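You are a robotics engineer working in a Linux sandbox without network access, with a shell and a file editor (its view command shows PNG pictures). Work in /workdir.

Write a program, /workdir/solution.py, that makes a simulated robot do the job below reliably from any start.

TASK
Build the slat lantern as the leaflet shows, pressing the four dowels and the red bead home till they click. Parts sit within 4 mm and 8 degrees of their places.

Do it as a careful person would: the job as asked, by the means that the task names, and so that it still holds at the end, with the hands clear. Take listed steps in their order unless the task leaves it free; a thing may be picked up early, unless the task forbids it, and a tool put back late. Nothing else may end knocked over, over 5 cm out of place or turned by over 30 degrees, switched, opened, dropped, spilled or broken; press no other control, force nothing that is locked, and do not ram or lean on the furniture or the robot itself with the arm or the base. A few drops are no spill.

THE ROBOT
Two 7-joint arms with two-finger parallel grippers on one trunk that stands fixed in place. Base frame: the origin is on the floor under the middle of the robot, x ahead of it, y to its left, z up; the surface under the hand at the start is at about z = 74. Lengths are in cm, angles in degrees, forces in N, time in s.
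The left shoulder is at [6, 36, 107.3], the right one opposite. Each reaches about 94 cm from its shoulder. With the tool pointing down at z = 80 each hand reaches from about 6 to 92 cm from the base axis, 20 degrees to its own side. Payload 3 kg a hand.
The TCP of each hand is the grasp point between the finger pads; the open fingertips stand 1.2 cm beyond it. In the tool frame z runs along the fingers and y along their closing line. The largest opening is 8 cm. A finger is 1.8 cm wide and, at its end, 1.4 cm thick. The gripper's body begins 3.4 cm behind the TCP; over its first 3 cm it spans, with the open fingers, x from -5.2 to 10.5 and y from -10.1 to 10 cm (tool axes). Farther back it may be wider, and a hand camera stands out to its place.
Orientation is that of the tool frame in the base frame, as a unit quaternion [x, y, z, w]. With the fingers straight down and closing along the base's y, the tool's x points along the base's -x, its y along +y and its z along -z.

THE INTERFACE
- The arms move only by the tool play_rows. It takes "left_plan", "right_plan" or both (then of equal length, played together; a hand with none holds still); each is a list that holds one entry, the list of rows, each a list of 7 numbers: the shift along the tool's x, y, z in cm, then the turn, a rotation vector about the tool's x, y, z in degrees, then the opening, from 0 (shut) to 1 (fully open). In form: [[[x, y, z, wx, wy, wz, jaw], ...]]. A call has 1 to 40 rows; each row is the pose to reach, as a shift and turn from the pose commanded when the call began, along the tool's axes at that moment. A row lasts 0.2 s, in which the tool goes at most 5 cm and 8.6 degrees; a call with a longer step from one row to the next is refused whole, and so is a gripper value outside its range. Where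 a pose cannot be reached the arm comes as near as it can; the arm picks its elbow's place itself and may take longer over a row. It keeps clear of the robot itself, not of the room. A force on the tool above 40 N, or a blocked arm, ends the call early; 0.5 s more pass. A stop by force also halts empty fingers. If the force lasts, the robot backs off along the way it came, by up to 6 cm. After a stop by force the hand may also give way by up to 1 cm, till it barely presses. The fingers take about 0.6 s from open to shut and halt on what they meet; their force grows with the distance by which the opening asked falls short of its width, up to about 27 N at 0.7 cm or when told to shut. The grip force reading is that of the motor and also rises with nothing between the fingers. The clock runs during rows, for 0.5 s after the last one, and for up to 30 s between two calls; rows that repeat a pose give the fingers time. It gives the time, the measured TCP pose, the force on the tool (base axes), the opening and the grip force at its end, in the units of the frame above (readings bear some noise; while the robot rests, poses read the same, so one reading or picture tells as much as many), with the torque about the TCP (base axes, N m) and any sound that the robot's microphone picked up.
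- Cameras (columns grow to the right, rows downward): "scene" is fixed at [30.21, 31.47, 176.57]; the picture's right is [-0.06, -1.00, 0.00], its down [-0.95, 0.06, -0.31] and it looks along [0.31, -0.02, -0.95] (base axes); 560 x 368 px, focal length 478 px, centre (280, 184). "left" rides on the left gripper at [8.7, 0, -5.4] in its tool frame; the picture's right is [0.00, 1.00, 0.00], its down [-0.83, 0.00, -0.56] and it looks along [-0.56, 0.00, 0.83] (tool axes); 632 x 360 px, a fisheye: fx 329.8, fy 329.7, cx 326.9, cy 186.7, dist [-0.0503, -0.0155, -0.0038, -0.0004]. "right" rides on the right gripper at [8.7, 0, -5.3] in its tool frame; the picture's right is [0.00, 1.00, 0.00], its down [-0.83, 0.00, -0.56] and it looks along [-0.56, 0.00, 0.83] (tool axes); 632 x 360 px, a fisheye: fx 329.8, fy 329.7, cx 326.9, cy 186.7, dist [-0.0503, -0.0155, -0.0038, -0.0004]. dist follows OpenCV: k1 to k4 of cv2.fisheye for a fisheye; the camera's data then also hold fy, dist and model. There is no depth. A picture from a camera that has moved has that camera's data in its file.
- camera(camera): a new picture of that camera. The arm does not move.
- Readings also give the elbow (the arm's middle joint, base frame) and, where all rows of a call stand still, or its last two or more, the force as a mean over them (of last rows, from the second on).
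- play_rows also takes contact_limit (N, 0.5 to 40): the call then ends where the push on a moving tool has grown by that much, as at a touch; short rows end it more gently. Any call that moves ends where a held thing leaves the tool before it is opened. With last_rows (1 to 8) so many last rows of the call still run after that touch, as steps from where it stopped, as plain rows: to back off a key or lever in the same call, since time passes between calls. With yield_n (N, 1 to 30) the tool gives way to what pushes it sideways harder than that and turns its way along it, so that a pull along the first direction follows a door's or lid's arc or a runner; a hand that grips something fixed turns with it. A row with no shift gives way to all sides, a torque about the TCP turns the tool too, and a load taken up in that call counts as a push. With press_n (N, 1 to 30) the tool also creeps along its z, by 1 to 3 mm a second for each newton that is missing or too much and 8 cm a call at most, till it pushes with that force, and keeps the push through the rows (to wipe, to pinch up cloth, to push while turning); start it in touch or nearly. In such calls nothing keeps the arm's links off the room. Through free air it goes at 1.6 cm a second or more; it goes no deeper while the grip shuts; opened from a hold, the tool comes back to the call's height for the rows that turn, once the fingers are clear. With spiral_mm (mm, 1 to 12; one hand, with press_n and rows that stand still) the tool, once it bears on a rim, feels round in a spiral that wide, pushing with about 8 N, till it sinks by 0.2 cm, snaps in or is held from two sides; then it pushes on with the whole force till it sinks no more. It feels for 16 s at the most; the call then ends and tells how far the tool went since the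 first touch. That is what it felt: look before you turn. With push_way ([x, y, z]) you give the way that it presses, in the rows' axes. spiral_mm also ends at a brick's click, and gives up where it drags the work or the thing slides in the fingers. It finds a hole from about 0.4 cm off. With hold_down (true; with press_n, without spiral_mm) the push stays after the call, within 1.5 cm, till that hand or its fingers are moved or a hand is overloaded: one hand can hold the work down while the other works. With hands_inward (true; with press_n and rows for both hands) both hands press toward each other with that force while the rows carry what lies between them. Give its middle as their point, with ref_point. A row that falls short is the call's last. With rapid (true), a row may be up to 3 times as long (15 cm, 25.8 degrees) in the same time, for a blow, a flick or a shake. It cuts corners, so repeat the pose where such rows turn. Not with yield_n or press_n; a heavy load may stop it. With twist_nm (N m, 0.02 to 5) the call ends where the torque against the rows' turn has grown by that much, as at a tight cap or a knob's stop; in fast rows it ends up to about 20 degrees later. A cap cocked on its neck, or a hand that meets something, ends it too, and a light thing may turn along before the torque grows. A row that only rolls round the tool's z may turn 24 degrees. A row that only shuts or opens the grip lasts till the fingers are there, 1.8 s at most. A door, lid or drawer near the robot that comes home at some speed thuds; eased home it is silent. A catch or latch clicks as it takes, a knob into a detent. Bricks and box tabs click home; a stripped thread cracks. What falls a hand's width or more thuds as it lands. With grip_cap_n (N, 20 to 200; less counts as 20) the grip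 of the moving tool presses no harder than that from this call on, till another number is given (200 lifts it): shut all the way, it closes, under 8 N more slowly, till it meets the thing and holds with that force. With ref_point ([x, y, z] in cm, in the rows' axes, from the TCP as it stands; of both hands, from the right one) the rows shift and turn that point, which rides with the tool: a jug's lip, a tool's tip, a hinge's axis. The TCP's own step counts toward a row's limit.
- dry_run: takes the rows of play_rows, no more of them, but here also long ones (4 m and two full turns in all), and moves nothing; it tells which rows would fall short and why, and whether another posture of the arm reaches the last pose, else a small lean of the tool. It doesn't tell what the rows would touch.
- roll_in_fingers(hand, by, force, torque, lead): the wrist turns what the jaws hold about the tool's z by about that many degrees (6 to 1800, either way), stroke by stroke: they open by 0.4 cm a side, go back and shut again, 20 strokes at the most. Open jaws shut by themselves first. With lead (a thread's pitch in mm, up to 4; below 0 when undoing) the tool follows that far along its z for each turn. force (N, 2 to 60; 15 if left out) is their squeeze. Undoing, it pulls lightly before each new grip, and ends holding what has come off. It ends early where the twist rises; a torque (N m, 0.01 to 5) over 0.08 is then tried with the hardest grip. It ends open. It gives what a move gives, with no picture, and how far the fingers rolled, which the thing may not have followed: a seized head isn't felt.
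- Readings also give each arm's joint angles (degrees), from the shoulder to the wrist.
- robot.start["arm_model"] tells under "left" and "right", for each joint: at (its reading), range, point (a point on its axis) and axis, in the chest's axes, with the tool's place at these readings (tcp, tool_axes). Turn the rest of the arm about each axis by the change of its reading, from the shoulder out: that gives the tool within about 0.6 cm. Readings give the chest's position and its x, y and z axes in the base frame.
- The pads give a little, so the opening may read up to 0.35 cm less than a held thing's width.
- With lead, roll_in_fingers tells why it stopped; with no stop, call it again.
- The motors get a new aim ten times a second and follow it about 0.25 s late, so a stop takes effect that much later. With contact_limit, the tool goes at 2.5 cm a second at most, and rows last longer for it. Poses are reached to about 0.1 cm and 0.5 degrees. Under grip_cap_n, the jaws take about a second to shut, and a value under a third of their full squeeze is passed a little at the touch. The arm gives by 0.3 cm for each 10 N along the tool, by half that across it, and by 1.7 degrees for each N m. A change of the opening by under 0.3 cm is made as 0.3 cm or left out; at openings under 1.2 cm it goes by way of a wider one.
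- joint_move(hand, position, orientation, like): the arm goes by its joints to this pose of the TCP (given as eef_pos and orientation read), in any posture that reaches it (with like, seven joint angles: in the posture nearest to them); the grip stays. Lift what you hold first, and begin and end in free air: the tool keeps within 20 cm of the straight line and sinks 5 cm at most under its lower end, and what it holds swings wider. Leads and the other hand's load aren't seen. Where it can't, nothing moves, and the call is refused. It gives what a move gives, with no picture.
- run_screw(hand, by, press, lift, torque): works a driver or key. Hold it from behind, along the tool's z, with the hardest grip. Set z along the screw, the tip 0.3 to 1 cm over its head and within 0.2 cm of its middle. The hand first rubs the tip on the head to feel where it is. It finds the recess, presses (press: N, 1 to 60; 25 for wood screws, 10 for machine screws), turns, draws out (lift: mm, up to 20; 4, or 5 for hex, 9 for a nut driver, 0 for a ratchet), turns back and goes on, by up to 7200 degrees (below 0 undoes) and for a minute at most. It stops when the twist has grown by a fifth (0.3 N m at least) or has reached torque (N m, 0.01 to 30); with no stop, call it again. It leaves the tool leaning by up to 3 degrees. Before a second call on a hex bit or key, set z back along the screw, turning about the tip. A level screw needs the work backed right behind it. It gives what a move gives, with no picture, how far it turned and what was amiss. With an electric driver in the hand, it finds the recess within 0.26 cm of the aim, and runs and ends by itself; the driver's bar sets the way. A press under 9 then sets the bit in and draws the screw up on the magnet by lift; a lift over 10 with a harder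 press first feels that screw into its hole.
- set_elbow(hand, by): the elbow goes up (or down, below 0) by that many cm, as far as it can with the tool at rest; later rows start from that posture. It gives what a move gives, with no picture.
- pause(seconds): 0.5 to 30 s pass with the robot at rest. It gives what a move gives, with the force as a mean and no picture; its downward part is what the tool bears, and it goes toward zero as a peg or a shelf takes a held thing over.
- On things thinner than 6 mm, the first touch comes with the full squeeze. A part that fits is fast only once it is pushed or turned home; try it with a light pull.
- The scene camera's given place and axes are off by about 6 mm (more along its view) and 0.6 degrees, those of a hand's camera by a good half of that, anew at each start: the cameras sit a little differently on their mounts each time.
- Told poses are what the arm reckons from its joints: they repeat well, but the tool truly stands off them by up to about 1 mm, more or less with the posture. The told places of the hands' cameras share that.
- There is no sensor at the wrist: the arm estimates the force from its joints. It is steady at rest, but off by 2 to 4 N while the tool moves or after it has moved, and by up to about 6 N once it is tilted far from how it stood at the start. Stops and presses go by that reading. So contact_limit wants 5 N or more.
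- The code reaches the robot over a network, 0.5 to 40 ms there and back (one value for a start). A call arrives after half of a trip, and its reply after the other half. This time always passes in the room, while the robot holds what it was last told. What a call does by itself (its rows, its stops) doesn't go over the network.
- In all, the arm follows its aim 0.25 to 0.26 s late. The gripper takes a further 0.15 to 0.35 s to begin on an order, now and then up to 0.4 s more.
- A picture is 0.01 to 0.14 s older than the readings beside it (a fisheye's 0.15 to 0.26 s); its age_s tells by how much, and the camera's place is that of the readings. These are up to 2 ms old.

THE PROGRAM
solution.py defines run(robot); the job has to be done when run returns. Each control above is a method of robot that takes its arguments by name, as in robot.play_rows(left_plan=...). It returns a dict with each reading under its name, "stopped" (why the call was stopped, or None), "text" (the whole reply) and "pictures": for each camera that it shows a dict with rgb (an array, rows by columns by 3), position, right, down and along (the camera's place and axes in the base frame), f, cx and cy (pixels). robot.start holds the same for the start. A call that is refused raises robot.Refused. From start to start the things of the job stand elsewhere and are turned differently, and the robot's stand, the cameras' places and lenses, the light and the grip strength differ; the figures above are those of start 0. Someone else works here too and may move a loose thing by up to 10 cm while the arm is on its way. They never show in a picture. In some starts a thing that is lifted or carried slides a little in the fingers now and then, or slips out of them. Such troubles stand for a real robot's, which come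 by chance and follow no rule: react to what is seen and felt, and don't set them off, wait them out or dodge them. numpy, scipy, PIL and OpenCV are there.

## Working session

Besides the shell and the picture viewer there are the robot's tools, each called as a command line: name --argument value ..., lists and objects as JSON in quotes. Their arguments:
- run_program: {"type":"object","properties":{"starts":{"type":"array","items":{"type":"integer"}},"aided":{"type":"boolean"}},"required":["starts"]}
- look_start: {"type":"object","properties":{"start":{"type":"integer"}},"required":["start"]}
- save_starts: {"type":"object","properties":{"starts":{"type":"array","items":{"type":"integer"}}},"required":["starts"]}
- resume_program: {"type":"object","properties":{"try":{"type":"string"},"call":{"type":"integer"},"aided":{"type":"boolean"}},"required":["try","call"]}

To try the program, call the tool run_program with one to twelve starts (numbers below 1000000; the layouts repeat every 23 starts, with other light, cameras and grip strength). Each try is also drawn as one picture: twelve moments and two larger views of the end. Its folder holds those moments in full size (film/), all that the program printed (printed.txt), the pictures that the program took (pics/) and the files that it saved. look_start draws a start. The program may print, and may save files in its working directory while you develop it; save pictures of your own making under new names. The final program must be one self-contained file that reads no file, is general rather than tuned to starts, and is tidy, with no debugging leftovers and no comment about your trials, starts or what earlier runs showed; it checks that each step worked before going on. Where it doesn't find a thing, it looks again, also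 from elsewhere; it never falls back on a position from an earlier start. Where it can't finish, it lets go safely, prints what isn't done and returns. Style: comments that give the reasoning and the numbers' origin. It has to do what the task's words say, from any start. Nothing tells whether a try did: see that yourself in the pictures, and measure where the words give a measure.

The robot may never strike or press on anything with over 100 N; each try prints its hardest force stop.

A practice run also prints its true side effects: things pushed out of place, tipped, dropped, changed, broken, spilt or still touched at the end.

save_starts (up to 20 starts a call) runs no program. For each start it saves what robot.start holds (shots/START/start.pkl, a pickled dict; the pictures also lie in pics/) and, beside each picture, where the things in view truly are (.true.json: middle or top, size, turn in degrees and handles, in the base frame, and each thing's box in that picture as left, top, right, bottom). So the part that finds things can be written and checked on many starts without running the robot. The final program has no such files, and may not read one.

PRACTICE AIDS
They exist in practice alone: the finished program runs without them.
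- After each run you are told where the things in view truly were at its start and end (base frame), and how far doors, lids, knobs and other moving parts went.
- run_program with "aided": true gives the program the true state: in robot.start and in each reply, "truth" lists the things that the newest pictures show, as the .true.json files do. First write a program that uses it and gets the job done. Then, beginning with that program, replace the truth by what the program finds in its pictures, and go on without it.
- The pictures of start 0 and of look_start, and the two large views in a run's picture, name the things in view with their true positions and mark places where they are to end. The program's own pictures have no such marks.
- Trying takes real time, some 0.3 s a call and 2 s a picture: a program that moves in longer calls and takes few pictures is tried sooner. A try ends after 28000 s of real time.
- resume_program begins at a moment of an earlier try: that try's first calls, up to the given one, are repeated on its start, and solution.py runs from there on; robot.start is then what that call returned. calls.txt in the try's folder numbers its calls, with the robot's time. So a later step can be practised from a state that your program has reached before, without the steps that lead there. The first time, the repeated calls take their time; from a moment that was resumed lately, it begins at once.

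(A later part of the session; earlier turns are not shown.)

```bash
cd /workdir && cat dev/parts/50_finding.py dev/parts/60_bench.py
```

```text
# ---------------------------------------------------------------------------------------------
# Finding things
# ---------------------------------------------------------------------------------------------
def find_leaflet(views):
    """The middle of the leaflet's foot: where its border is brightest against its surroundings."""
    def border(inset):
        half, up = LEAFLET_WIDE / 2 - inset, np.linspace(2, 14, 9)
        sides = [np.stack([0 * up, 0 * up + y, up], 1) for y in (-half, half)]
        foot = [[0, y, inset] for y in np.linspace(-19, 19, 18)]
        return leaflet(Pose()).pose.outward(np.vstack([*sides, foot]))

    def contrast(feet, inset):
        total, count = 0, 0
        for view in views:
            inner, outer = (feet[:, None] + border(d) for d in (inset, -inset))
            seen = (view.shows(inner.reshape(-1, 3)) & view.shows(outer.reshape(-1, 3))).reshape(len(feet), -1)
            white = view.colour("white")
            rise = sample(white, view.project(inner)) - sample(white, view.project(outer))
            total, count = total + (np.clip(rise, -1, 1) * seen).sum(1), count + seen.sum(1)
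        return total / np.maximum(count, 24)

    # The first search covers all places from which the parts in front of it could be reached.
    best = np.array([82.0, 16.0, TABLE])
    for long, wide, step in ((14, 24, 0.7), (1, 1, 0.1)):
        feet = best + np.mgrid[-long:long:step, -wide:wide:step, 0:1].reshape(3, -1).T
        scores = contrast(feet, max(step, 0.3))
        best = feet[np.argmax(scores)]
    return Pose(best) if scores.max() > 0.3 else None


def find_room(views):
    """The room, from the leaflet and from the two edges of the table that lie near it."""
    foot = find_leaflet(views)
    if foot is None:
        return None

    def edge(lines, across):
        """The line along which the brightness steps most steadily, away from coloured things."""
        steps = 0
        for view in views:
            sides = [view.project(lines + d * np.array(across)) for d in (-0.25, 0.25, -0.9, 0.9)]
            white = [sample(view.colour("white"), side) for side in sides]
            step = white[0] - white[1] - (white[2] - white[3]) * 0.25 / 0.9  # less a shadow's even slope
            step *= np.min([sample(view.colour("dull"), side) for side in sides], 0)
            step *= view.shows(lines.reshape(-1, 3), [leaflet(foot)], 8).reshape(step.shape)
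            steps = steps + np.abs(np.clip(step, -0.1, 0.1).mean(1)) + np.abs(np.median(step, 1))
        return lines[np.argmax(steps), 0]

    side = foot.outward(np.mgrid[-26:16:0.5, 28:44:0.1, 0:1].transpose(2, 1, 3, 0)[:, :, 0])
    front = foot.outward(np.mgrid[-38:-25:0.1, -15:25:0.5, 0:1].transpose(1, 2, 3, 0)[:, :, 0])
    return Room(standing(edge(front, [1, 0, 0])[0], edge(side, [0, 1, 0])[1]), foot)


# How each kind is sought from above: its colour, the height at which it is cut, and the length
# and width of that cut (no width: a disc). Of the shade, which is clear, only the rim is sure to show.
LOOKS = {"base": ("brown", BASE_HIGH, BASE_SIDE, BASE_SIDE),
         "roof": ("wood", ROOF_HIGH, ROOF_SIDE, ROOF_SIDE),
         "rack": ("wood", RACK_HIGH, RACK_LONG, RACK_WIDE),
         "shade": ("glass", SHADE_HIGH, 2 * SHADE_RADIUS, None),
         **{c + " slat": (c, SLAT_HIGH, SLAT_LONG, SLAT_WIDE) for c in LAYERS},
         "tea light": ("white", LIGHT_HIGH, 2 * LIGHT_RADIUS, None),
         "bead": ("red", SLAT_HIGH, 2 * BEAD_RADIUS, None)}
CELL, VOXEL = 1 / 3, 0.4


def stencil(long, wide, yaw, hollow):
    """A filter that gives the mean within a shape less the mean over a band around it."""
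    half = int((np.hypot(long, wide or 0) / 2 + 1.5) / CELL)
    points = np.mgrid[-half:half + 1, -half:half + 1, 0:1].transpose(1, 2, 3, 0)[:, :, 0] * CELL
    shape = block(long, wide, 99) if wide else post(long / 2, 0, 99)
    out = shape.distance(points @ turn("z", yaw) + 50 * UP)
    inside, band = np.clip(0.5 - out / CELL, 0, 1), (out > 0.35) & (out < 1.2)
    inside *= (out > -0.35) | (not hollow)
    return (inside / inside.sum() - band / band.sum()).astype(np.float32)


class Overview:
    """The table as seen from above, put together from several views."""

    def __init__(self, views, room):
        self.views, self.room, self.cuts = views, room, {}
        cells = np.mgrid[-3:TABLE_DEEP + 2:CELL, -OWN_WIDE - 3:3:CELL, 0:1]
        self.grid = room.corner.outward(cells.transpose(1, 2, 3, 0)[:, :, 0])

    def sheet(self, colour, height):
        """The colour's map on a level plane; near and steep views count most."""
        if height not in self.cuts:
            points, cut = self.grid.reshape(-1, 3) + height * UP, []
            for view in self.views:
                ray = view.pose.pos - points
                weight = view.shows(points, [self.room.leaflet]) * (ray[:, 2] / norm(ray) ** 2) ** 2
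                cut.append((view.project(points), weight))
            self.cuts[height] = cut
        total = sum(weight * sample(view.colour(colour), pixels)
                    for view, (pixels, weight) in zip(self.views, self.cuts[height]))
        weights = sum(weight for _, weight in self.cuts[height])
        sheet = np.where(weights > 0, total / (weights + 1e-12), np.median(total / (weights + 1e-12)))
        return sheet.reshape(self.grid.shape[:2]).astype(np.float32)

    def guesses(self, name, known, rise=0.0):
        """Likely poses of a kind of thing that stands at some rise, the best first, away from known things."""
        colour, height, long, wide = LOOKS[name]
        sheet = self.sheet(colour, rise + height)
        yaws = np.arange(0, 90 if wide == long else 180, 5) if wide else [0]
        scores = np.array([cv2.filter2D(sheet, -1, stencil(long, wide, yaw, name == "shade"))
                           for yaw in yaws])
        score = scores.max(0) * self.room.on_table(self.grid, 0.3)
        for thing in known:
            score[thing.distance(self.grid + 0.2 * UP) < 0.5] = 0
        for _ in range(6):
            cell = np.unravel_index(np.argmax(score), score.shape)
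            if score[cell] < 0.22:
                return
            guess = Thing(name, standing(*self.grid[cell][:2], yaws[np.argmax(scores[:, cell[0], cell[1]])]))
            yield guess.at(guess.pose.lifted(rise))
            score[guess.distance(self.grid + 0.2 * UP) < 0.8] = 0


def best_views(thing, views, others, count=5):
    """The nearest views that show much of a thing."""
    def shown(view):
        return view.shows(thing.skin()[::7], [t for t in others if t is not thing]).mean() > 0.45

    return sorted(filter(shown, views), key=lambda v: norm(v.pose.pos - thing.middle))[:count]


def freedom_of(thing):
    """How a thing can be out of place: one that rests on the table can only shift and turn on it."""
    if not thing.rests:
        return ASKEW
    upward = np.abs(thing.pose.rot[2]).round()
    return np.r_[3 * (1 - upward), 30 * upward * [1, 1, not thing.is_round]]


def share_of(colour, points, views, others=()):
    """How much of what the views show of some points has a colour."""
    seen = np.array([view.shows(points, others) for view in views])
    values = np.array([sample(view.colour(colour), view.project(points)) for view in views])
    return (values * seen).sum() / max(seen.sum(), 1)


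def has_flame(light, views):
    """Tells the tea light from other bright spots, and its top from its foot."""
    body = Thing(light.name, light.pose, light.solids[:1])
    return share_of("dull", light.pose.outward(np.outer((2.1, 2.4, 2.7), UP)), views, [body]) < 0.5


def is_wood(dowel, views, others):
    """Where a dowel is, nearly all of its axis shows wood; where there is none, half of it at the most."""
    return share_of("wood", dowel.pose.outward(np.outer(np.arange(0.3, DOWEL_LONG, 0.4), UP)), views, others) > 0.88


def find(names, views, room, known=(), count=5):
    """Seeks one thing for each of the names and fits it to count views; gives those found."""
    overview, found = Overview(views, room), []
    for name in (n for n in LOOKS if n in names):
        wanted = names.count(name)
        for guess in overview.guesses(name, [*known, *found]):
            others = [*known, *found, room.leaflet]
            seen_in = best_views(guess, views, others, count)
            if not seen_in or fit(guess, seen_in, freedom_of(guess), others, (1.0, 0.5, 0.3)) < enough(guess):
                continue
            if any(t.distance(guess.middle) < 0.3 for t in [*known, *found]):
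                continue
            if name == "tea light" and not has_flame(guess, seen_in):
                continue
            found.append(guess)
            wanted -= 1
            if not wanted:
                break
    return found


def carve(colour, views, room, known):
    """Points in space that have a colour from all sides and belong to no known thing, each with the
    number of views that show it against another colour."""
    cells = np.mgrid[0:TABLE_DEEP:VOXEL, -OWN_WIDE:2:VOXEL, VOXEL:DOWEL_TOP + 3:VOXEL]
    points = room.corner.outward(cells.reshape(3, -1).T)
    coloured = np.array([sample(view.colour(colour), view.project(points)) > 0.5 for view in views])
    kept = np.flatnonzero(coloured.sum(0) >= 2)
    kept = kept[np.all([t.distance(points[kept]) > 0.3 for t in [*known, *room.furniture[1:]]], 0)]
    alike = [room.leaflet, *(t for t in known if any(s.colour == colour for s in t.solids))]
    points, (hits, misses) = points[kept], np.zeros((2, len(kept)))
    for view, has_colour in zip(views, coloured[:, kept]):
        eye, seen = view.pose.pos, view.shows(points, [t for t in known if t.kind != "shade"])
        behind = np.any([t.hides(eye, eye + 4 * (points - eye), 0) for t in alike], 0)
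        hits, misses = hits + (seen & has_colour & ~behind), misses + (seen & ~has_colour)
    weights = hits - 3 * misses
    best = np.argsort(-weights, kind="stable")[:min((weights >= 1).sum(), 1500)]
    return points[best], weights[best]


def clouds(points, weights, half, radius):
    """The points within a capsule, for the few places where it holds the most weight."""
    chance = np.random.default_rng(0)
    for _ in range(5):
        if len(points) < 8:
            return
        a, b = points[chance.choice(len(points), (2, 3000), p=weights / weights.sum())]
        offsets, axes = points - (a + b)[:, None] / 2, unit(b - a)[:, None]
        inside = norm(offsets - axes * np.clip((offsets * axes).sum(-1, keepdims=True), -half, half)) < radius
        inside = inside[np.argmax(inside @ weights)]
        if inside.sum() >= 8:
            yield points[inside]
        points, weights = points[~inside], weights[~inside]


def settled(thing):
    """The thing at rest on the table, if it is nearly so."""
    if thing.kind in REVERSIBLE and thing.pose.tilt > 90:
        thing = thing.turned(OVER)
    if thing.is_round and thing.pose.tilt > 8:
        thing = thing.turned(turn("z", heading(thing.pose.rot[2]) - 90))  # its y axis upward
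    rot = thing.pose.rot
    axis = np.argmax(np.abs(rot[2]))
    lean = swing(rot[:, axis] * np.sign(rot[2, axis]), UP)
    laid = thing.laid(thing.middle, from_vector(lean) @ rot)
    moved = laid.pose.outward(thing.bounds) - thing.pose.outward(thing.bounds)
    return laid if np.abs(moved[:, 2]).max() < 0.45 else thing


# The half length and the radius of a capsule that holds a part.
CAPSULES = {"slat": (4.8, 1.3), "dowel": (4.8, 0.5), "roof": (0, 8), "bead": (0, 1.4), "shade": (0, 4.4)}


def poses_for(name, views, room, known):
    """Rough poses of a part that may have fallen: from its colour in space, or by heights if it has none."""
    part = Thing(name, Pose())
    lying = [turn("z", yaw) @ ON_SIDE for yaw in range(0, 180, 30)]
    if part.kind in ("light", "shade"):
        overview = Overview(views, room)
        for rise in (0, SLAT_HIGH, BASE_HIGH):
            yield from (guess.pose for guess in overview.guesses(name, [], rise))
    if part.kind == "light":  # on its rim, or overturned and propped up by its flame
        spots = [guess.pose.pos + UP * 1.3 for guess in overview.guesses(name, known, 0.6)][:3]
        for spot, tilt, yaw in itertools.product(spots, (90, 138), range(0, 360, 60)):
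            yield Pose(spot, turn("z", yaw) @ turn("x", tilt)) @ Pose(-UP * LIGHT_HIGH / 2)
    if part.kind not in CAPSULES:
        return
    colour = "wood" if part.kind == "dowel" else LOOKS[name][0]
    for cloud in clouds(*carve(colour, views, room, known), *CAPSULES[part.kind]):
        longest, _, thinnest = np.linalg.svd(cloud - cloud.mean(0), full_matrices=False)[2]
        along = frame(UP, longest, UP + 0.01).rot
        rots = {"slat": [along @ turn("z", roll) @ ON_END for roll in (0, 30, 60, 90, 135)],
                "dowel": [along],
                "roof": [frame(UP, thinnest * np.sign(thinnest[2]), longest).rot @ turn("z", yaw)
                         for yaw in (0, 30, 60)],
                "bead": [UPRIGHT, *lying], "shade": lying}
        yield from (Pose(cloud.mean(0), rot) @ Pose(-part.centre) for rot in rots[part.kind])


def find_anyhow(name, views, room, known):
    """Seeks a part that may lie in any way, also on top of others; gives it, or None."""
    def fitted(thing, freedom, reaches):
        others = [*known, room.leaflet]
        return fit(thing, best_views(thing, views, others), freedom, others, reaches)

    def is_possible(thing):
        """It has to be borne by something, and to be clear of all but what it may hang on or stand in."""
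        gaps = {t: t.distance(thing.skin()).min() for t in [*known, room.table]}
        if min(gaps.values()) > 0.4 or any(gap < -0.35 and t.kind not in ("dowel", "shade") for t, gap in gaps.items()):
            return False
        if thing.kind == "dowel":
            return is_wood(thing, views, known)
        return thing.kind != "light" or has_flame(thing, best_views(thing, views, known))

    guesses = [Thing(name, pose) for pose in poses_for(name, views, room, known)]
    found = find([name], views, room, known) + [
        settled(g) for g in guesses if fitted(g, (1.5, 1.5, 1.5, 20, 20, 20), (1.2, 0.8, 0.5, 0.3)) > enough(g)]
    # Where it fits as well, a thing is rather taken to stand as it should.
    scored = [(fitted(t, freedom_of(t), (0.3,)) + 0.04 * t.stands + 0.03 * t.rests, t) for t in found]
    scored = [(score, t) for score, t in scored if score > enough(t) and is_possible(t)]
    trace("anyhow", name, [(round(float(s), 2), t.middle, round(t.pose.tilt), bool(t.rests)) for s, t in scored])  # DEV
    return max(scored, key=lambda pair: pair[0])[1] if scored else None


def is_mark(name):
    """Things with long, sharp edges serve as marks for the calibration."""
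    return name.split()[-1] in ("base", "roof", "rack", "slat")


def calibrate(views, things):
    """Fits the cameras' mounts, together with the marks, to views from several sides."""
    marks = [t for t in things if is_mark(t.name)]
    cameras = list({id(v.camera): v.camera for v in views}.values())
< truncated lines 286-401 >
..., 2):
                        break
                    twist = self.run_through(joints, poses[i:])[1] if abs(joints[2]) < best[0] else np.inf
                    if twist < best[0]:
                        best = (twist, [*way[:i], Leap(poses[i], joints), *way[i:]])
        return best[1] if best[0] < np.inf else None


class Bench:
    def __init__(self, robot):
        self.robot = robot
        self.left, self.right = Arm(robot, "left"), Arm(robot, "right")
        self.room = None
        self.loose = []  # what stands on the table
        self.seated = []  # what sits in the rack or on the base
        self.failed = []  # the poses of grips that haven't worked

    def other(self, arm):
        return self.right if arm.side == "left" else self.left

    @property
    def things(self):
        return self.loose + self.seated

    def named(self, name):
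        return [t for t in self.loose if t.name == name]

    def on(self, holder):
        return [t for t in self.seated if t.holder is holder]

    def riders(self, holder):
        """What shows, besides its outline, where a thing stands: the parts on it, and open holes."""
        parts = [t for t in self.on(holder) if t.kind in ("dowel", "slat", "roof")]
        holes = places("dowel", parts) if holder.kind == "base" else []
        return parts + [Seated("hole", holder, place.lifted(DOWEL_SUNK)) for place in holes]

    def scene(self):
        """All that can hide something from a camera."""
        return [*self.things, self.room.leaflet, *(a.carried() for a in (self.left, self.right) if a.load)]

    # --- getting about ---
    def space(self, arm=None, without=(), also=()):
        """What is in the way; with an arm, the other arm too."""
        large, other = [*self.room.furniture, *also], arm and self.other(arm)
        if other:
            large += other.body() + ([other.carried()] if other.load else [])
        return Space([t for t in self.things if t not in without], large)

    def tracks(self, start, goal):
        """Tracks as seen from above: straight, with the turn first, by a place with room to turn in,
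        backing out from beside the leaflet first, and bowed to either side. All keep over the table."""
        yield [start, goal]
        yield [start, Pose(start.pos, goal.rot), goal]
        corner = self.room.corner
        middle, aside = corner.inward((start.pos + goal.pos) / 2), unit(cross(UP, goal.pos - start.pos))
        for x, y in ((middle[0], -18), (12, -18), (8, -26)):
            via = corner.outward([min(x, middle[0]), min(y, middle[1]), middle[2]])
            yield [start, Pose(via, start.rot), Pose(via, goal.rot), goal]
        if corner.inward(start.pos)[0] > 24:
            yield [start, start.shifted([-14, 0, 0]), goal]
        for via in (corner.outward(middle + bow * aside) for bow in (-9, 9, -16, 16)):
            if self.room.on_table(via, 6):
                yield [start, Pose(via, goal.rot), goal]

    def low_way(self, arm, track):
        """The track, just over whatever lies under it, so that a load can't fall far; and its cost."""
        space, level = Space(self.things, [self.room.table]), min(track[0].pos[2], track[-1].pos[2])
        poses = track[:1] + [p for a, b in zip(track, track[1:]) for p in arm.line(a, b, 1.5)]
        heights = [next((z for z in level + np.arange(0, 15, 0.5) if not in_way(
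            arm, space, at_height(arm, p, z), load=arm.load, room=LOAD_ROOM, limbs=False)), level + 15) for p in poses]
        heights = ndimage.maximum_filter1d(heights, 3)
        bends = np.r_[True, np.abs(np.diff(heights, 2)) > 0.01, True]
        way = [at_height(arm, p, z) for p, z, bend in zip(poses, heights, bends)
               if bend or any(p.close_to(corner) for corner in track)]
        return np.sum(heights - level + 2), [*way, track[-1]]

    def ways(self, arm, goal):
        """Ways to a goal, each with the room to be kept on it: low ones for a load, then ever higher
        ones, and last those that pass under the other hand."""
        tracks, (bottom, top) = list(self.tracks(arm.pose, goal)), sorted((arm.pose.pos[2], goal.pos[2]))
        if arm.load and norm((goal.pos - arm.pose.pos)[:2]) > 3:
            for _, way in sorted((self.low_way(arm, t) for t in tracks), key=lambda low: low[0]):
                yield way, TRAVEL_ROOMS[-1]
        levels = [top + rise for rise in (0, 3, 7, 12)] + [z for z in (bottom + 8, bottom + 3) if z < top]
        for room, level, track in itertools.product(TRAVEL_ROOMS, levels, tracks):
            yield [*(at_height(arm, p, level) for p in track), goal], room

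    def route(self, arm, goal, then=()):
        """A free way to a goal, or None."""
        if not arm.reaches(goal):
            return None
        postures = Postures(arm, self.space(arm))
        too_near = postures.near_hand

        def free(pose, room):
            found = too_near(pose, room)
            if arm.spare(pose) < -0.5 or not found <= near[room]:
                return False
            rising = norm((pose.pos - arm.pose.pos)[:2]) < 0.5 and pose.pos[2] >= arm.pose.pos[2]
            return not found or too_near(pose, 0.1) <= (touching if rising else set())

        # What the hand is near to at either end can't be given that much room on the way.
        near = {room: too_near(arm.pose, room) | too_near(goal, room) for room in TRAVEL_ROOMS}
        touching, failures = too_near(arm.pose, 0.1), 0
        for whole, room in self.ways(arm, goal):
            way = [b for a, b in zip([arm.pose] + whole, whole) if b is goal or not a.close_to(b)]
            if all(free(p, room) for a, b in zip([arm.pose] + way, way) for p in arm.line(a, b, 1.4)):
                way, failures = postures.with_elbow(way, then), failures + 1
                if way or failures > 12:
                    return way
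        return None

    def route_by_leap(self, arm, goal, then=()):
        """A way on which the arm first leaps back to its plain posture, with the hand upright; or None.

        After a grip that leans far over, the wrist may stand so that no straight line leads on.
        """
        postures, ghost = Postures(arm, self.space(arm)), copy.copy(arm)
        upright = from_vector(swing(goal.rot[:, 2], -UP)) @ goal.rot
        touching = postures.near_hand(arm.pose, 0.1)
        for rise in (0, 3, 7, 12):
            start = arm.drawn_in(arm.pose.lifted(rise))
            joints, twist = postures.run_through(arm.joints, [arm.pose, start])
            if twist == np.inf or any(postures.near_hand(p, 0.1) - touching for p in arm.line(arm.pose, start, 1)):
                break
            for higher, pos in itertools.product((0, 5, 10), (start.pos, goal.pos, arm.rest.pos)):
                ghost.pose = at_height(arm, Pose(pos, upright), max(start.pos[2], pos[2]) + higher)
                ghost.joints = arm.plain_posture(ghost.pose)
                steps = int(np.abs(ghost.joints - joints[-1]).max() / 3) + 2
                if postures.can_leap(joints[-1], ghost.joints, 12, steps):
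                    onward = self.route(ghost, goal, then)
                    if onward:
                        return [start, Leap(ghost.pose, ghost.joints), *onward]
        return None

    def get_clear(self, arm):
        """Takes a hand sideways off whatever it would scrape along as it rises."""
        too_near = Postures(arm, self.space(arm)).near_hand
        touching = too_near(arm.pose, 0.1)
        for far, bearing in itertools.product((0, 1, 2, 3.5), range(0, 360, 45)):
            aside = arm.pose.shifted(far * turn("z", bearing)[:, 0] + UP * min(far, 0.6))
            if all(too_near(p, 0.1) <= touching for p in arm.line(arm.pose, aside, 0.5)) and arm.reaches(aside):
                if not any(too_near(aside.lifted(rise), TRAVEL_ROOMS[-1]) for rise in (1, 2, 4, 7, 10)):
                    return far and arm.move(aside, pace=0.5, settle=1, contact_limit=TOUCH)
        return None

    def go(self, arm, way):
        """Follows a way and comes to rest; gives the reason of a stop, or None."""
        if not way:
            return None
        for i, step in enumerate(way):
            if isinstance(step, Leap):
                return self.go(arm, way[:i]) or arm.leap(*step) or self.go(arm, way[i + 1:])
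        pace = 2.5 if arm.load else 3.5
        # Only on the way down could something that stands unseen be caught against the table.
        if way[-1].pos[2] < min([arm.pose, *way][-2].pos[2] - 1, TABLE + 15):
            return arm.move(*way[:-1], pace=pace) or arm.move(way[-1], pace=0.5, settle=2, contact_limit=TOUCH)
        return arm.move(*way, pace=pace, settle=2)

    def way_out(self, arm, goal, then=()):
        """A way for a hand that has no plain one, or None."""
        self.get_clear(arm)
        return self.route(arm, goal, then) or self.route_by_leap(arm, goal, then)

    def travel(self, arm, goal, then=()):
        """Takes a hand to a goal in free air, in a posture from which it can go on through then."""
        way = self.route(arm, goal, then)
        if way is None:
            self.park(self.other(arm))
            way = self.way_out(arm, goal, then) or self.route(arm, goal, then[:1])
        if way is None:
            raise Trouble(f"there is no free way for the {arm.side} hand")
        stopped = self.go(arm, way)
        trace("travel", arm.side, len(way), stopped, arm.pose.pos, arm.joints, arm.elbow)  # DEV
        if stopped:
            raise Trouble(f"the {arm.side} hand was stopped on its way ({stopped})")
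        if not arm.pose.close_to(goal):
            raise Trouble(f"the {arm.side} hand fell short of its goal")

    def park(self, arm):
        """Takes a hand out of the other one's way, to the front of its own shoulder."""
        if not arm.pose.close_to(arm.rest):
            self.go(arm, self.route(arm, arm.rest) or self.way_out(arm, arm.rest))

    # --- looking ---
    def look(self, arm):
        return View(arm.picture(), arm.camera, [arm.finger_pair(fat=0.15), *self.other(arm).body()])

    def tour(self):
        """Pictures of the whole table, from all lookouts that can be got to."""
        views = []
        for arm in (self.left, self.right):
            for x, y, z, yaw, pitch in LOOKOUTS[arm.side]:
                spot = arm.drawn_in(self.room.corner @ tool([x, y, z], yaw, pitch))
                if not self.route(arm, spot):
                    self.park(arm)
                if self.route(arm, spot):
                    self.travel(arm, spot)
                    views.append(self.look(arm))
                    views[-1].hands += [arm.carried()] if arm.load else []
            self.park(arm)
        return views

    def survey(self):
        """Finds the room and the kit, and calibrates the cameras on it."""
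        # Nothing is known yet but that the hands start in free air, high over the table's front.
        self.right.move(self.right.rest)
        for y, pitch in ((22, 8), (12, 15), (30, 15)):
            self.left.move(tool([56, y, TABLE + 31], 0, pitch), settle=2)
            first = self.look(self.left)
            self.room = find_room([first])
            if self.room:
                break
        else:
            raise Trouble("the leaflet isn't to be seen")
        views = [first] + self.tour()
        self.room = find_room(views) or self.room
        # Until the cameras are calibrated their views disagree, so each mark is sought in one alone.
        calibrate(views, find([n for n in KIT if is_mark(n)], views, self.room, count=1))
        self.room = find_room(views) or self.room
        self.loose = find(KIT, views, self.room)
        calibrate(views, self.loose)
        for thing in self.loose:
            fit(thing, best_views(thing, views, self.things), freedom_of(thing), self.things, (0.3,))
            self.take_in(thing, views)

    def take_in(self, thing, views):
        """Notes what goes with a thing that has been found: the base's grain, the rack's dowels."""
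        if thing.kind == "base":
            thing.pose = along_grain(thing, views, self.things)
        if thing.kind == "rack":
            self.seated = [t for t in self.seated if t.holder is not thing]
            dowels = [Seated("dowel", thing, Pose([k * RACK_PITCH, 0, RACK_FLOOR])) for k in (-1.5, -0.5, 0.5, 1.5)]
            self.seated += [dowel for dowel in dowels if is_wood(dowel, views, self.things)]

    def missing(self):
        """The names of the parts of the kit whose places aren't known."""
        known = self.things + [arm.load for arm in (self.left, self.right) if arm.load]
        return list((Counter(KIT + ["dowel"] * 4) - Counter(t.name for t in known)).elements())

    def is_there(self, thing, views, reaches=(0.8, 0.4, 0.2)):
        """Fits a thing, and what rides on it, to views; tells whether it is there."""
        before = thing.pose
        score = fit(thing, views, freedom_of(thing), self.scene(), reaches, self.riders(thing))
        trace("refit", thing.name, score, thing.pose.pos - before.pos, wrap(thing.pose.yaw - before.yaw))  # DEV
        if score < enough(thing):
            thing.pose = before
        return score >= enough(thing)

    def seek_base(self, base, views):
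        """Finds a base that has been shifted, by the uppermost flat part on it."""
        top = [base, *(t for t in self.on(base) if t.kind in ("slat", "roof"))][-1]
        before, place = base.pose, base.pose.inverse() @ top.pose
        guesses = Overview(views, self.room).guesses(top.name, [], place.pos[2])
        for pose in (g.pose @ t @ place.inverse() for g in guesses for t in turns_of(top)):
            base.pose = standing(*pose.pos[:2], pose.yaw)
            if abs(wrap(pose.yaw - before.yaw)) <= 45 and self.is_there(base, best_views(base, views, self.loose)):
                return
        base.pose = before

    def resurvey(self):
        """Looks the whole table over again and forgets what is no longer where it was; gives the views."""
        views = self.tour()
        for rack in self.named("rack"):  # it is fixed to the table, but its dowels may be gone
            self.take_in(rack, views)
        for thing in [t for t in self.loose if t.kind != "rack"]:
            if self.is_there(thing, best_views(thing, views, self.loose), (0.5, 0.25)):
                continue
            trace("gone", thing.name, thing.pose.pos)  # DEV
            if thing.kind == "base":
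                self.seek_base(thing, views)
            else:
                self.loose.remove(thing)
        return views

    def seek(self, name, views):
        found = find_anyhow(name, views, self.room, self.things)
        trace("missing", name, found and found.pose, found and found.pose.tilt)  # DEV
        if found:
            snap("found " + name, best_views(found, views, self.things, 2) or views[:1], [found])  # DEV
            self.loose.append(found)
            self.take_in(found, views)
```

```bash
cd /workdir && sed -n 280,301p dev/parts/50_finding.py; sed -n 1,100p dev/parts/60_bench.py
```

```text
def calibrate(views, things):
    """Fits the cameras' mounts, together with the marks, to views from several sides."""
    marks = [t for t in things if is_mark(t.name)]
    cameras = list({id(v.camera): v.camera for v in views}.values())
    for reach in (0.8, 0.4, 0.25):
        edges = [Edges(t, v, reach, things) for t in marks for v in views
                 if norm(t.middle - v.pose.pos) < 50]
        adjust(edges, {t: ON_TABLE for t in marks}, cameras)


def along_grain(base, views, others):
    """The base's pose with its x axis along the grain, where the brightness varies least."""
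    spots = np.mgrid[-5.6:5.7:0.4, -5.6:5.7:0.4, 0:1].transpose(1, 2, 3, 0)[:, :, 0]
    bare = (norm(spots) > RING_RADIUS + 0.7) & (np.abs(np.abs(spots[..., :2]) - HOLE).max(-1) > 0.9)
    points, streaks = base.pose.outward(spots + UP * BASE_HIGH), np.zeros(2)
    for view in best_views(base, views, others, 3):
        seen = bare & view.shows(points.reshape(-1, 3), [t for t in others if t is not base]).reshape(bare.shape)
        white = np.where(seen, sample(view.colour("white"), view.project(points)), np.nan)
        streaks += [np.nanmedian(np.abs(w[4:] - 2 * w[2:-2] + w[:-4])) for w in (white, white.T)]
    return base.pose @ Pose(rot=turn("z", 90 * np.argmin(streaks)))
# ---------------------------------------------------------------------------------------------
# The bench: what lies where, and how the hands get about
# ---------------------------------------------------------------------------------------------
# Clearances. Things are known to about 0.15 cm, the room and the hand's own shape to about 0.4.
FINGER_ROOM, BODY_ROOM = 0.15, 0.55
TRAVEL_ROOMS = (2.0, 0.7, 0.35)  # in free moves the arm lags and cuts corners, so more is better
SLIDE = 1.1  # a load may slide this far down in the fingers and still be held
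LOAD_ROOM = 0.6  # how high over things a load is carried, should it have slid down
TOUCH = 10.0  # a push that counts as a touch; the force reading is off by up to 6 N

# Where the hands look from, as seen from the table's near left corner: x, y, z, yaw, pitch. The
# yaws differ widely because only a turn about the vertical shows how a camera sits in its mount.
LOOKOUTS = {"left": [(6, -16, 23, 0, 0), (20, -14, 28, 0, -10), (18, -30, 21, -70, 0),
                     (16, -36, 20, 0, 0), (18, -42, 21, 55, 0), (8, -52, 25, -15, 0)],
            "right": [(6, -64, 26, 0, 0), (24, -68, 28, 0, -5), (12, -50, 22, 55, 0),
                      (14, -58, 23, -30, 0)]}
KIT = ["base", "roof", "rack", "shade", "tea light", "bead"] + [c + " slat" for c in LAYERS] * 2


# A way is a list of poses, which are joined by straight lines, and of leaps, in which the joints go
# straight to new angles.
Leap = namedtuple("Leap", "pose joints")


def at_height(arm, pose, z):
    return arm.drawn_in(Pose([*pose.pos[:2], z], pose.rot))


def in_way(arm, space, pose, width=None, load=None, room=None, limbs=True):
    """The things that the arm comes too near to at a pose; room is the clearance for all of it."""
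    found = space.touched(arm.finger_pair(pose, width), room or FINGER_ROOM)
    for body in (HAND.at(pose), *(arm.limbs(pose) if limbs else ())):
        found |= space.touched(body, room or BODY_ROOM)
    if load:
        found |= space.touched(load.at((pose @ load.pose).lifted(-SLIDE)), room or FINGER_ROOM)
    return found


class Postures:
    """Tells which postures keep an arm's limbs clear and its joints within their ranges.

    An arm that is too near to something already, or too twisted, may only not get worse.
    """

    def __init__(self, arm, space):
        self.arm, self.space = arm, space
        self.room = next((r for r in (BODY_ROOM, 0, -1, -2) if self.clear(arm.joints, r)), -3)
        self.most = max(TWIST_MOST, abs(arm.joints[2]) + 2)

    def clear(self, joints, room):
        limbs = self.arm.limbs(self.arm.linkage.chain(joints)[0], joints)
        return not any(self.space.touched(limb, room) for limb in limbs)

    def fits(self, joints):
        return self.arm.linkage.allows(joints) and abs(joints[2]) <= self.most and self.clear(joints, self.room)

    def near_hand(self, pose, room):
        return in_way(self.arm, self.space, pose, load=self.arm.load, room=room, limbs=False)

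    def run_through(self, joints, poses):
        """The joints at each of the poses, as far as they fit, and the most that the arm twists."""
        found, twist = [joints], 0
        for a, b in zip(poses, poses[1:]):
            for pose in self.arm.line(a, b, 2.5):
                joints = self.arm.linkage.follow(joints, pose)
                twist = max(twist, abs(joints[2]))
                if not self.fits(joints):
                    return found, np.inf
            found.append(joints)
        return found, twist

    def can_leap(self, start, end, stray, steps):
        """Whether the joints can go straight from start to end; stray is how far the hand may swerve.

        With the wrist or the shoulder stretched out, the arm doesn't take the posture asked.
        """
        if end[5] < 3 or abs(end[1]) < 6:
            return False
        first, last = (self.arm.linkage.chain(joints)[0].pos for joints in (start, end))
        for share in np.linspace(1, 0, steps, endpoint=False):
            joints = start + share * (end - start)
            pose = self.arm.linkage.chain(joints)[0]
            if norm(pose.pos - first - share * (last - first)) > stray or pose.pos[2] < min(first[2], last[2]) - 4:
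                return False
            if not self.fits(joints) or self.near_hand(pose, 0.5 + stray / 10):
                return False
        return True

    def with_elbow(self, way, then):
        """The way, with a swing of the elbow put in where the limbs need one; or None.

        then are the poses that follow on it.
        """
        poses = [self.arm.pose, *way, *then]
        plain, twist = self.run_through(self.arm.joints, poses)
        best = (twist - 12, way)  # a swing has to be worth it
        for i in sorted({0, 1, len(way) // 2, len(way) - 1, len(way)} & set(range(len(plain)))):
            for sense in (1, -1) if best[0] > TWIST_EASY else ():
                for joints in self.arm.linkage.swings(plain[i], sense):
                    if not self.can_leap(plain[i], joints, 2, 2):
```

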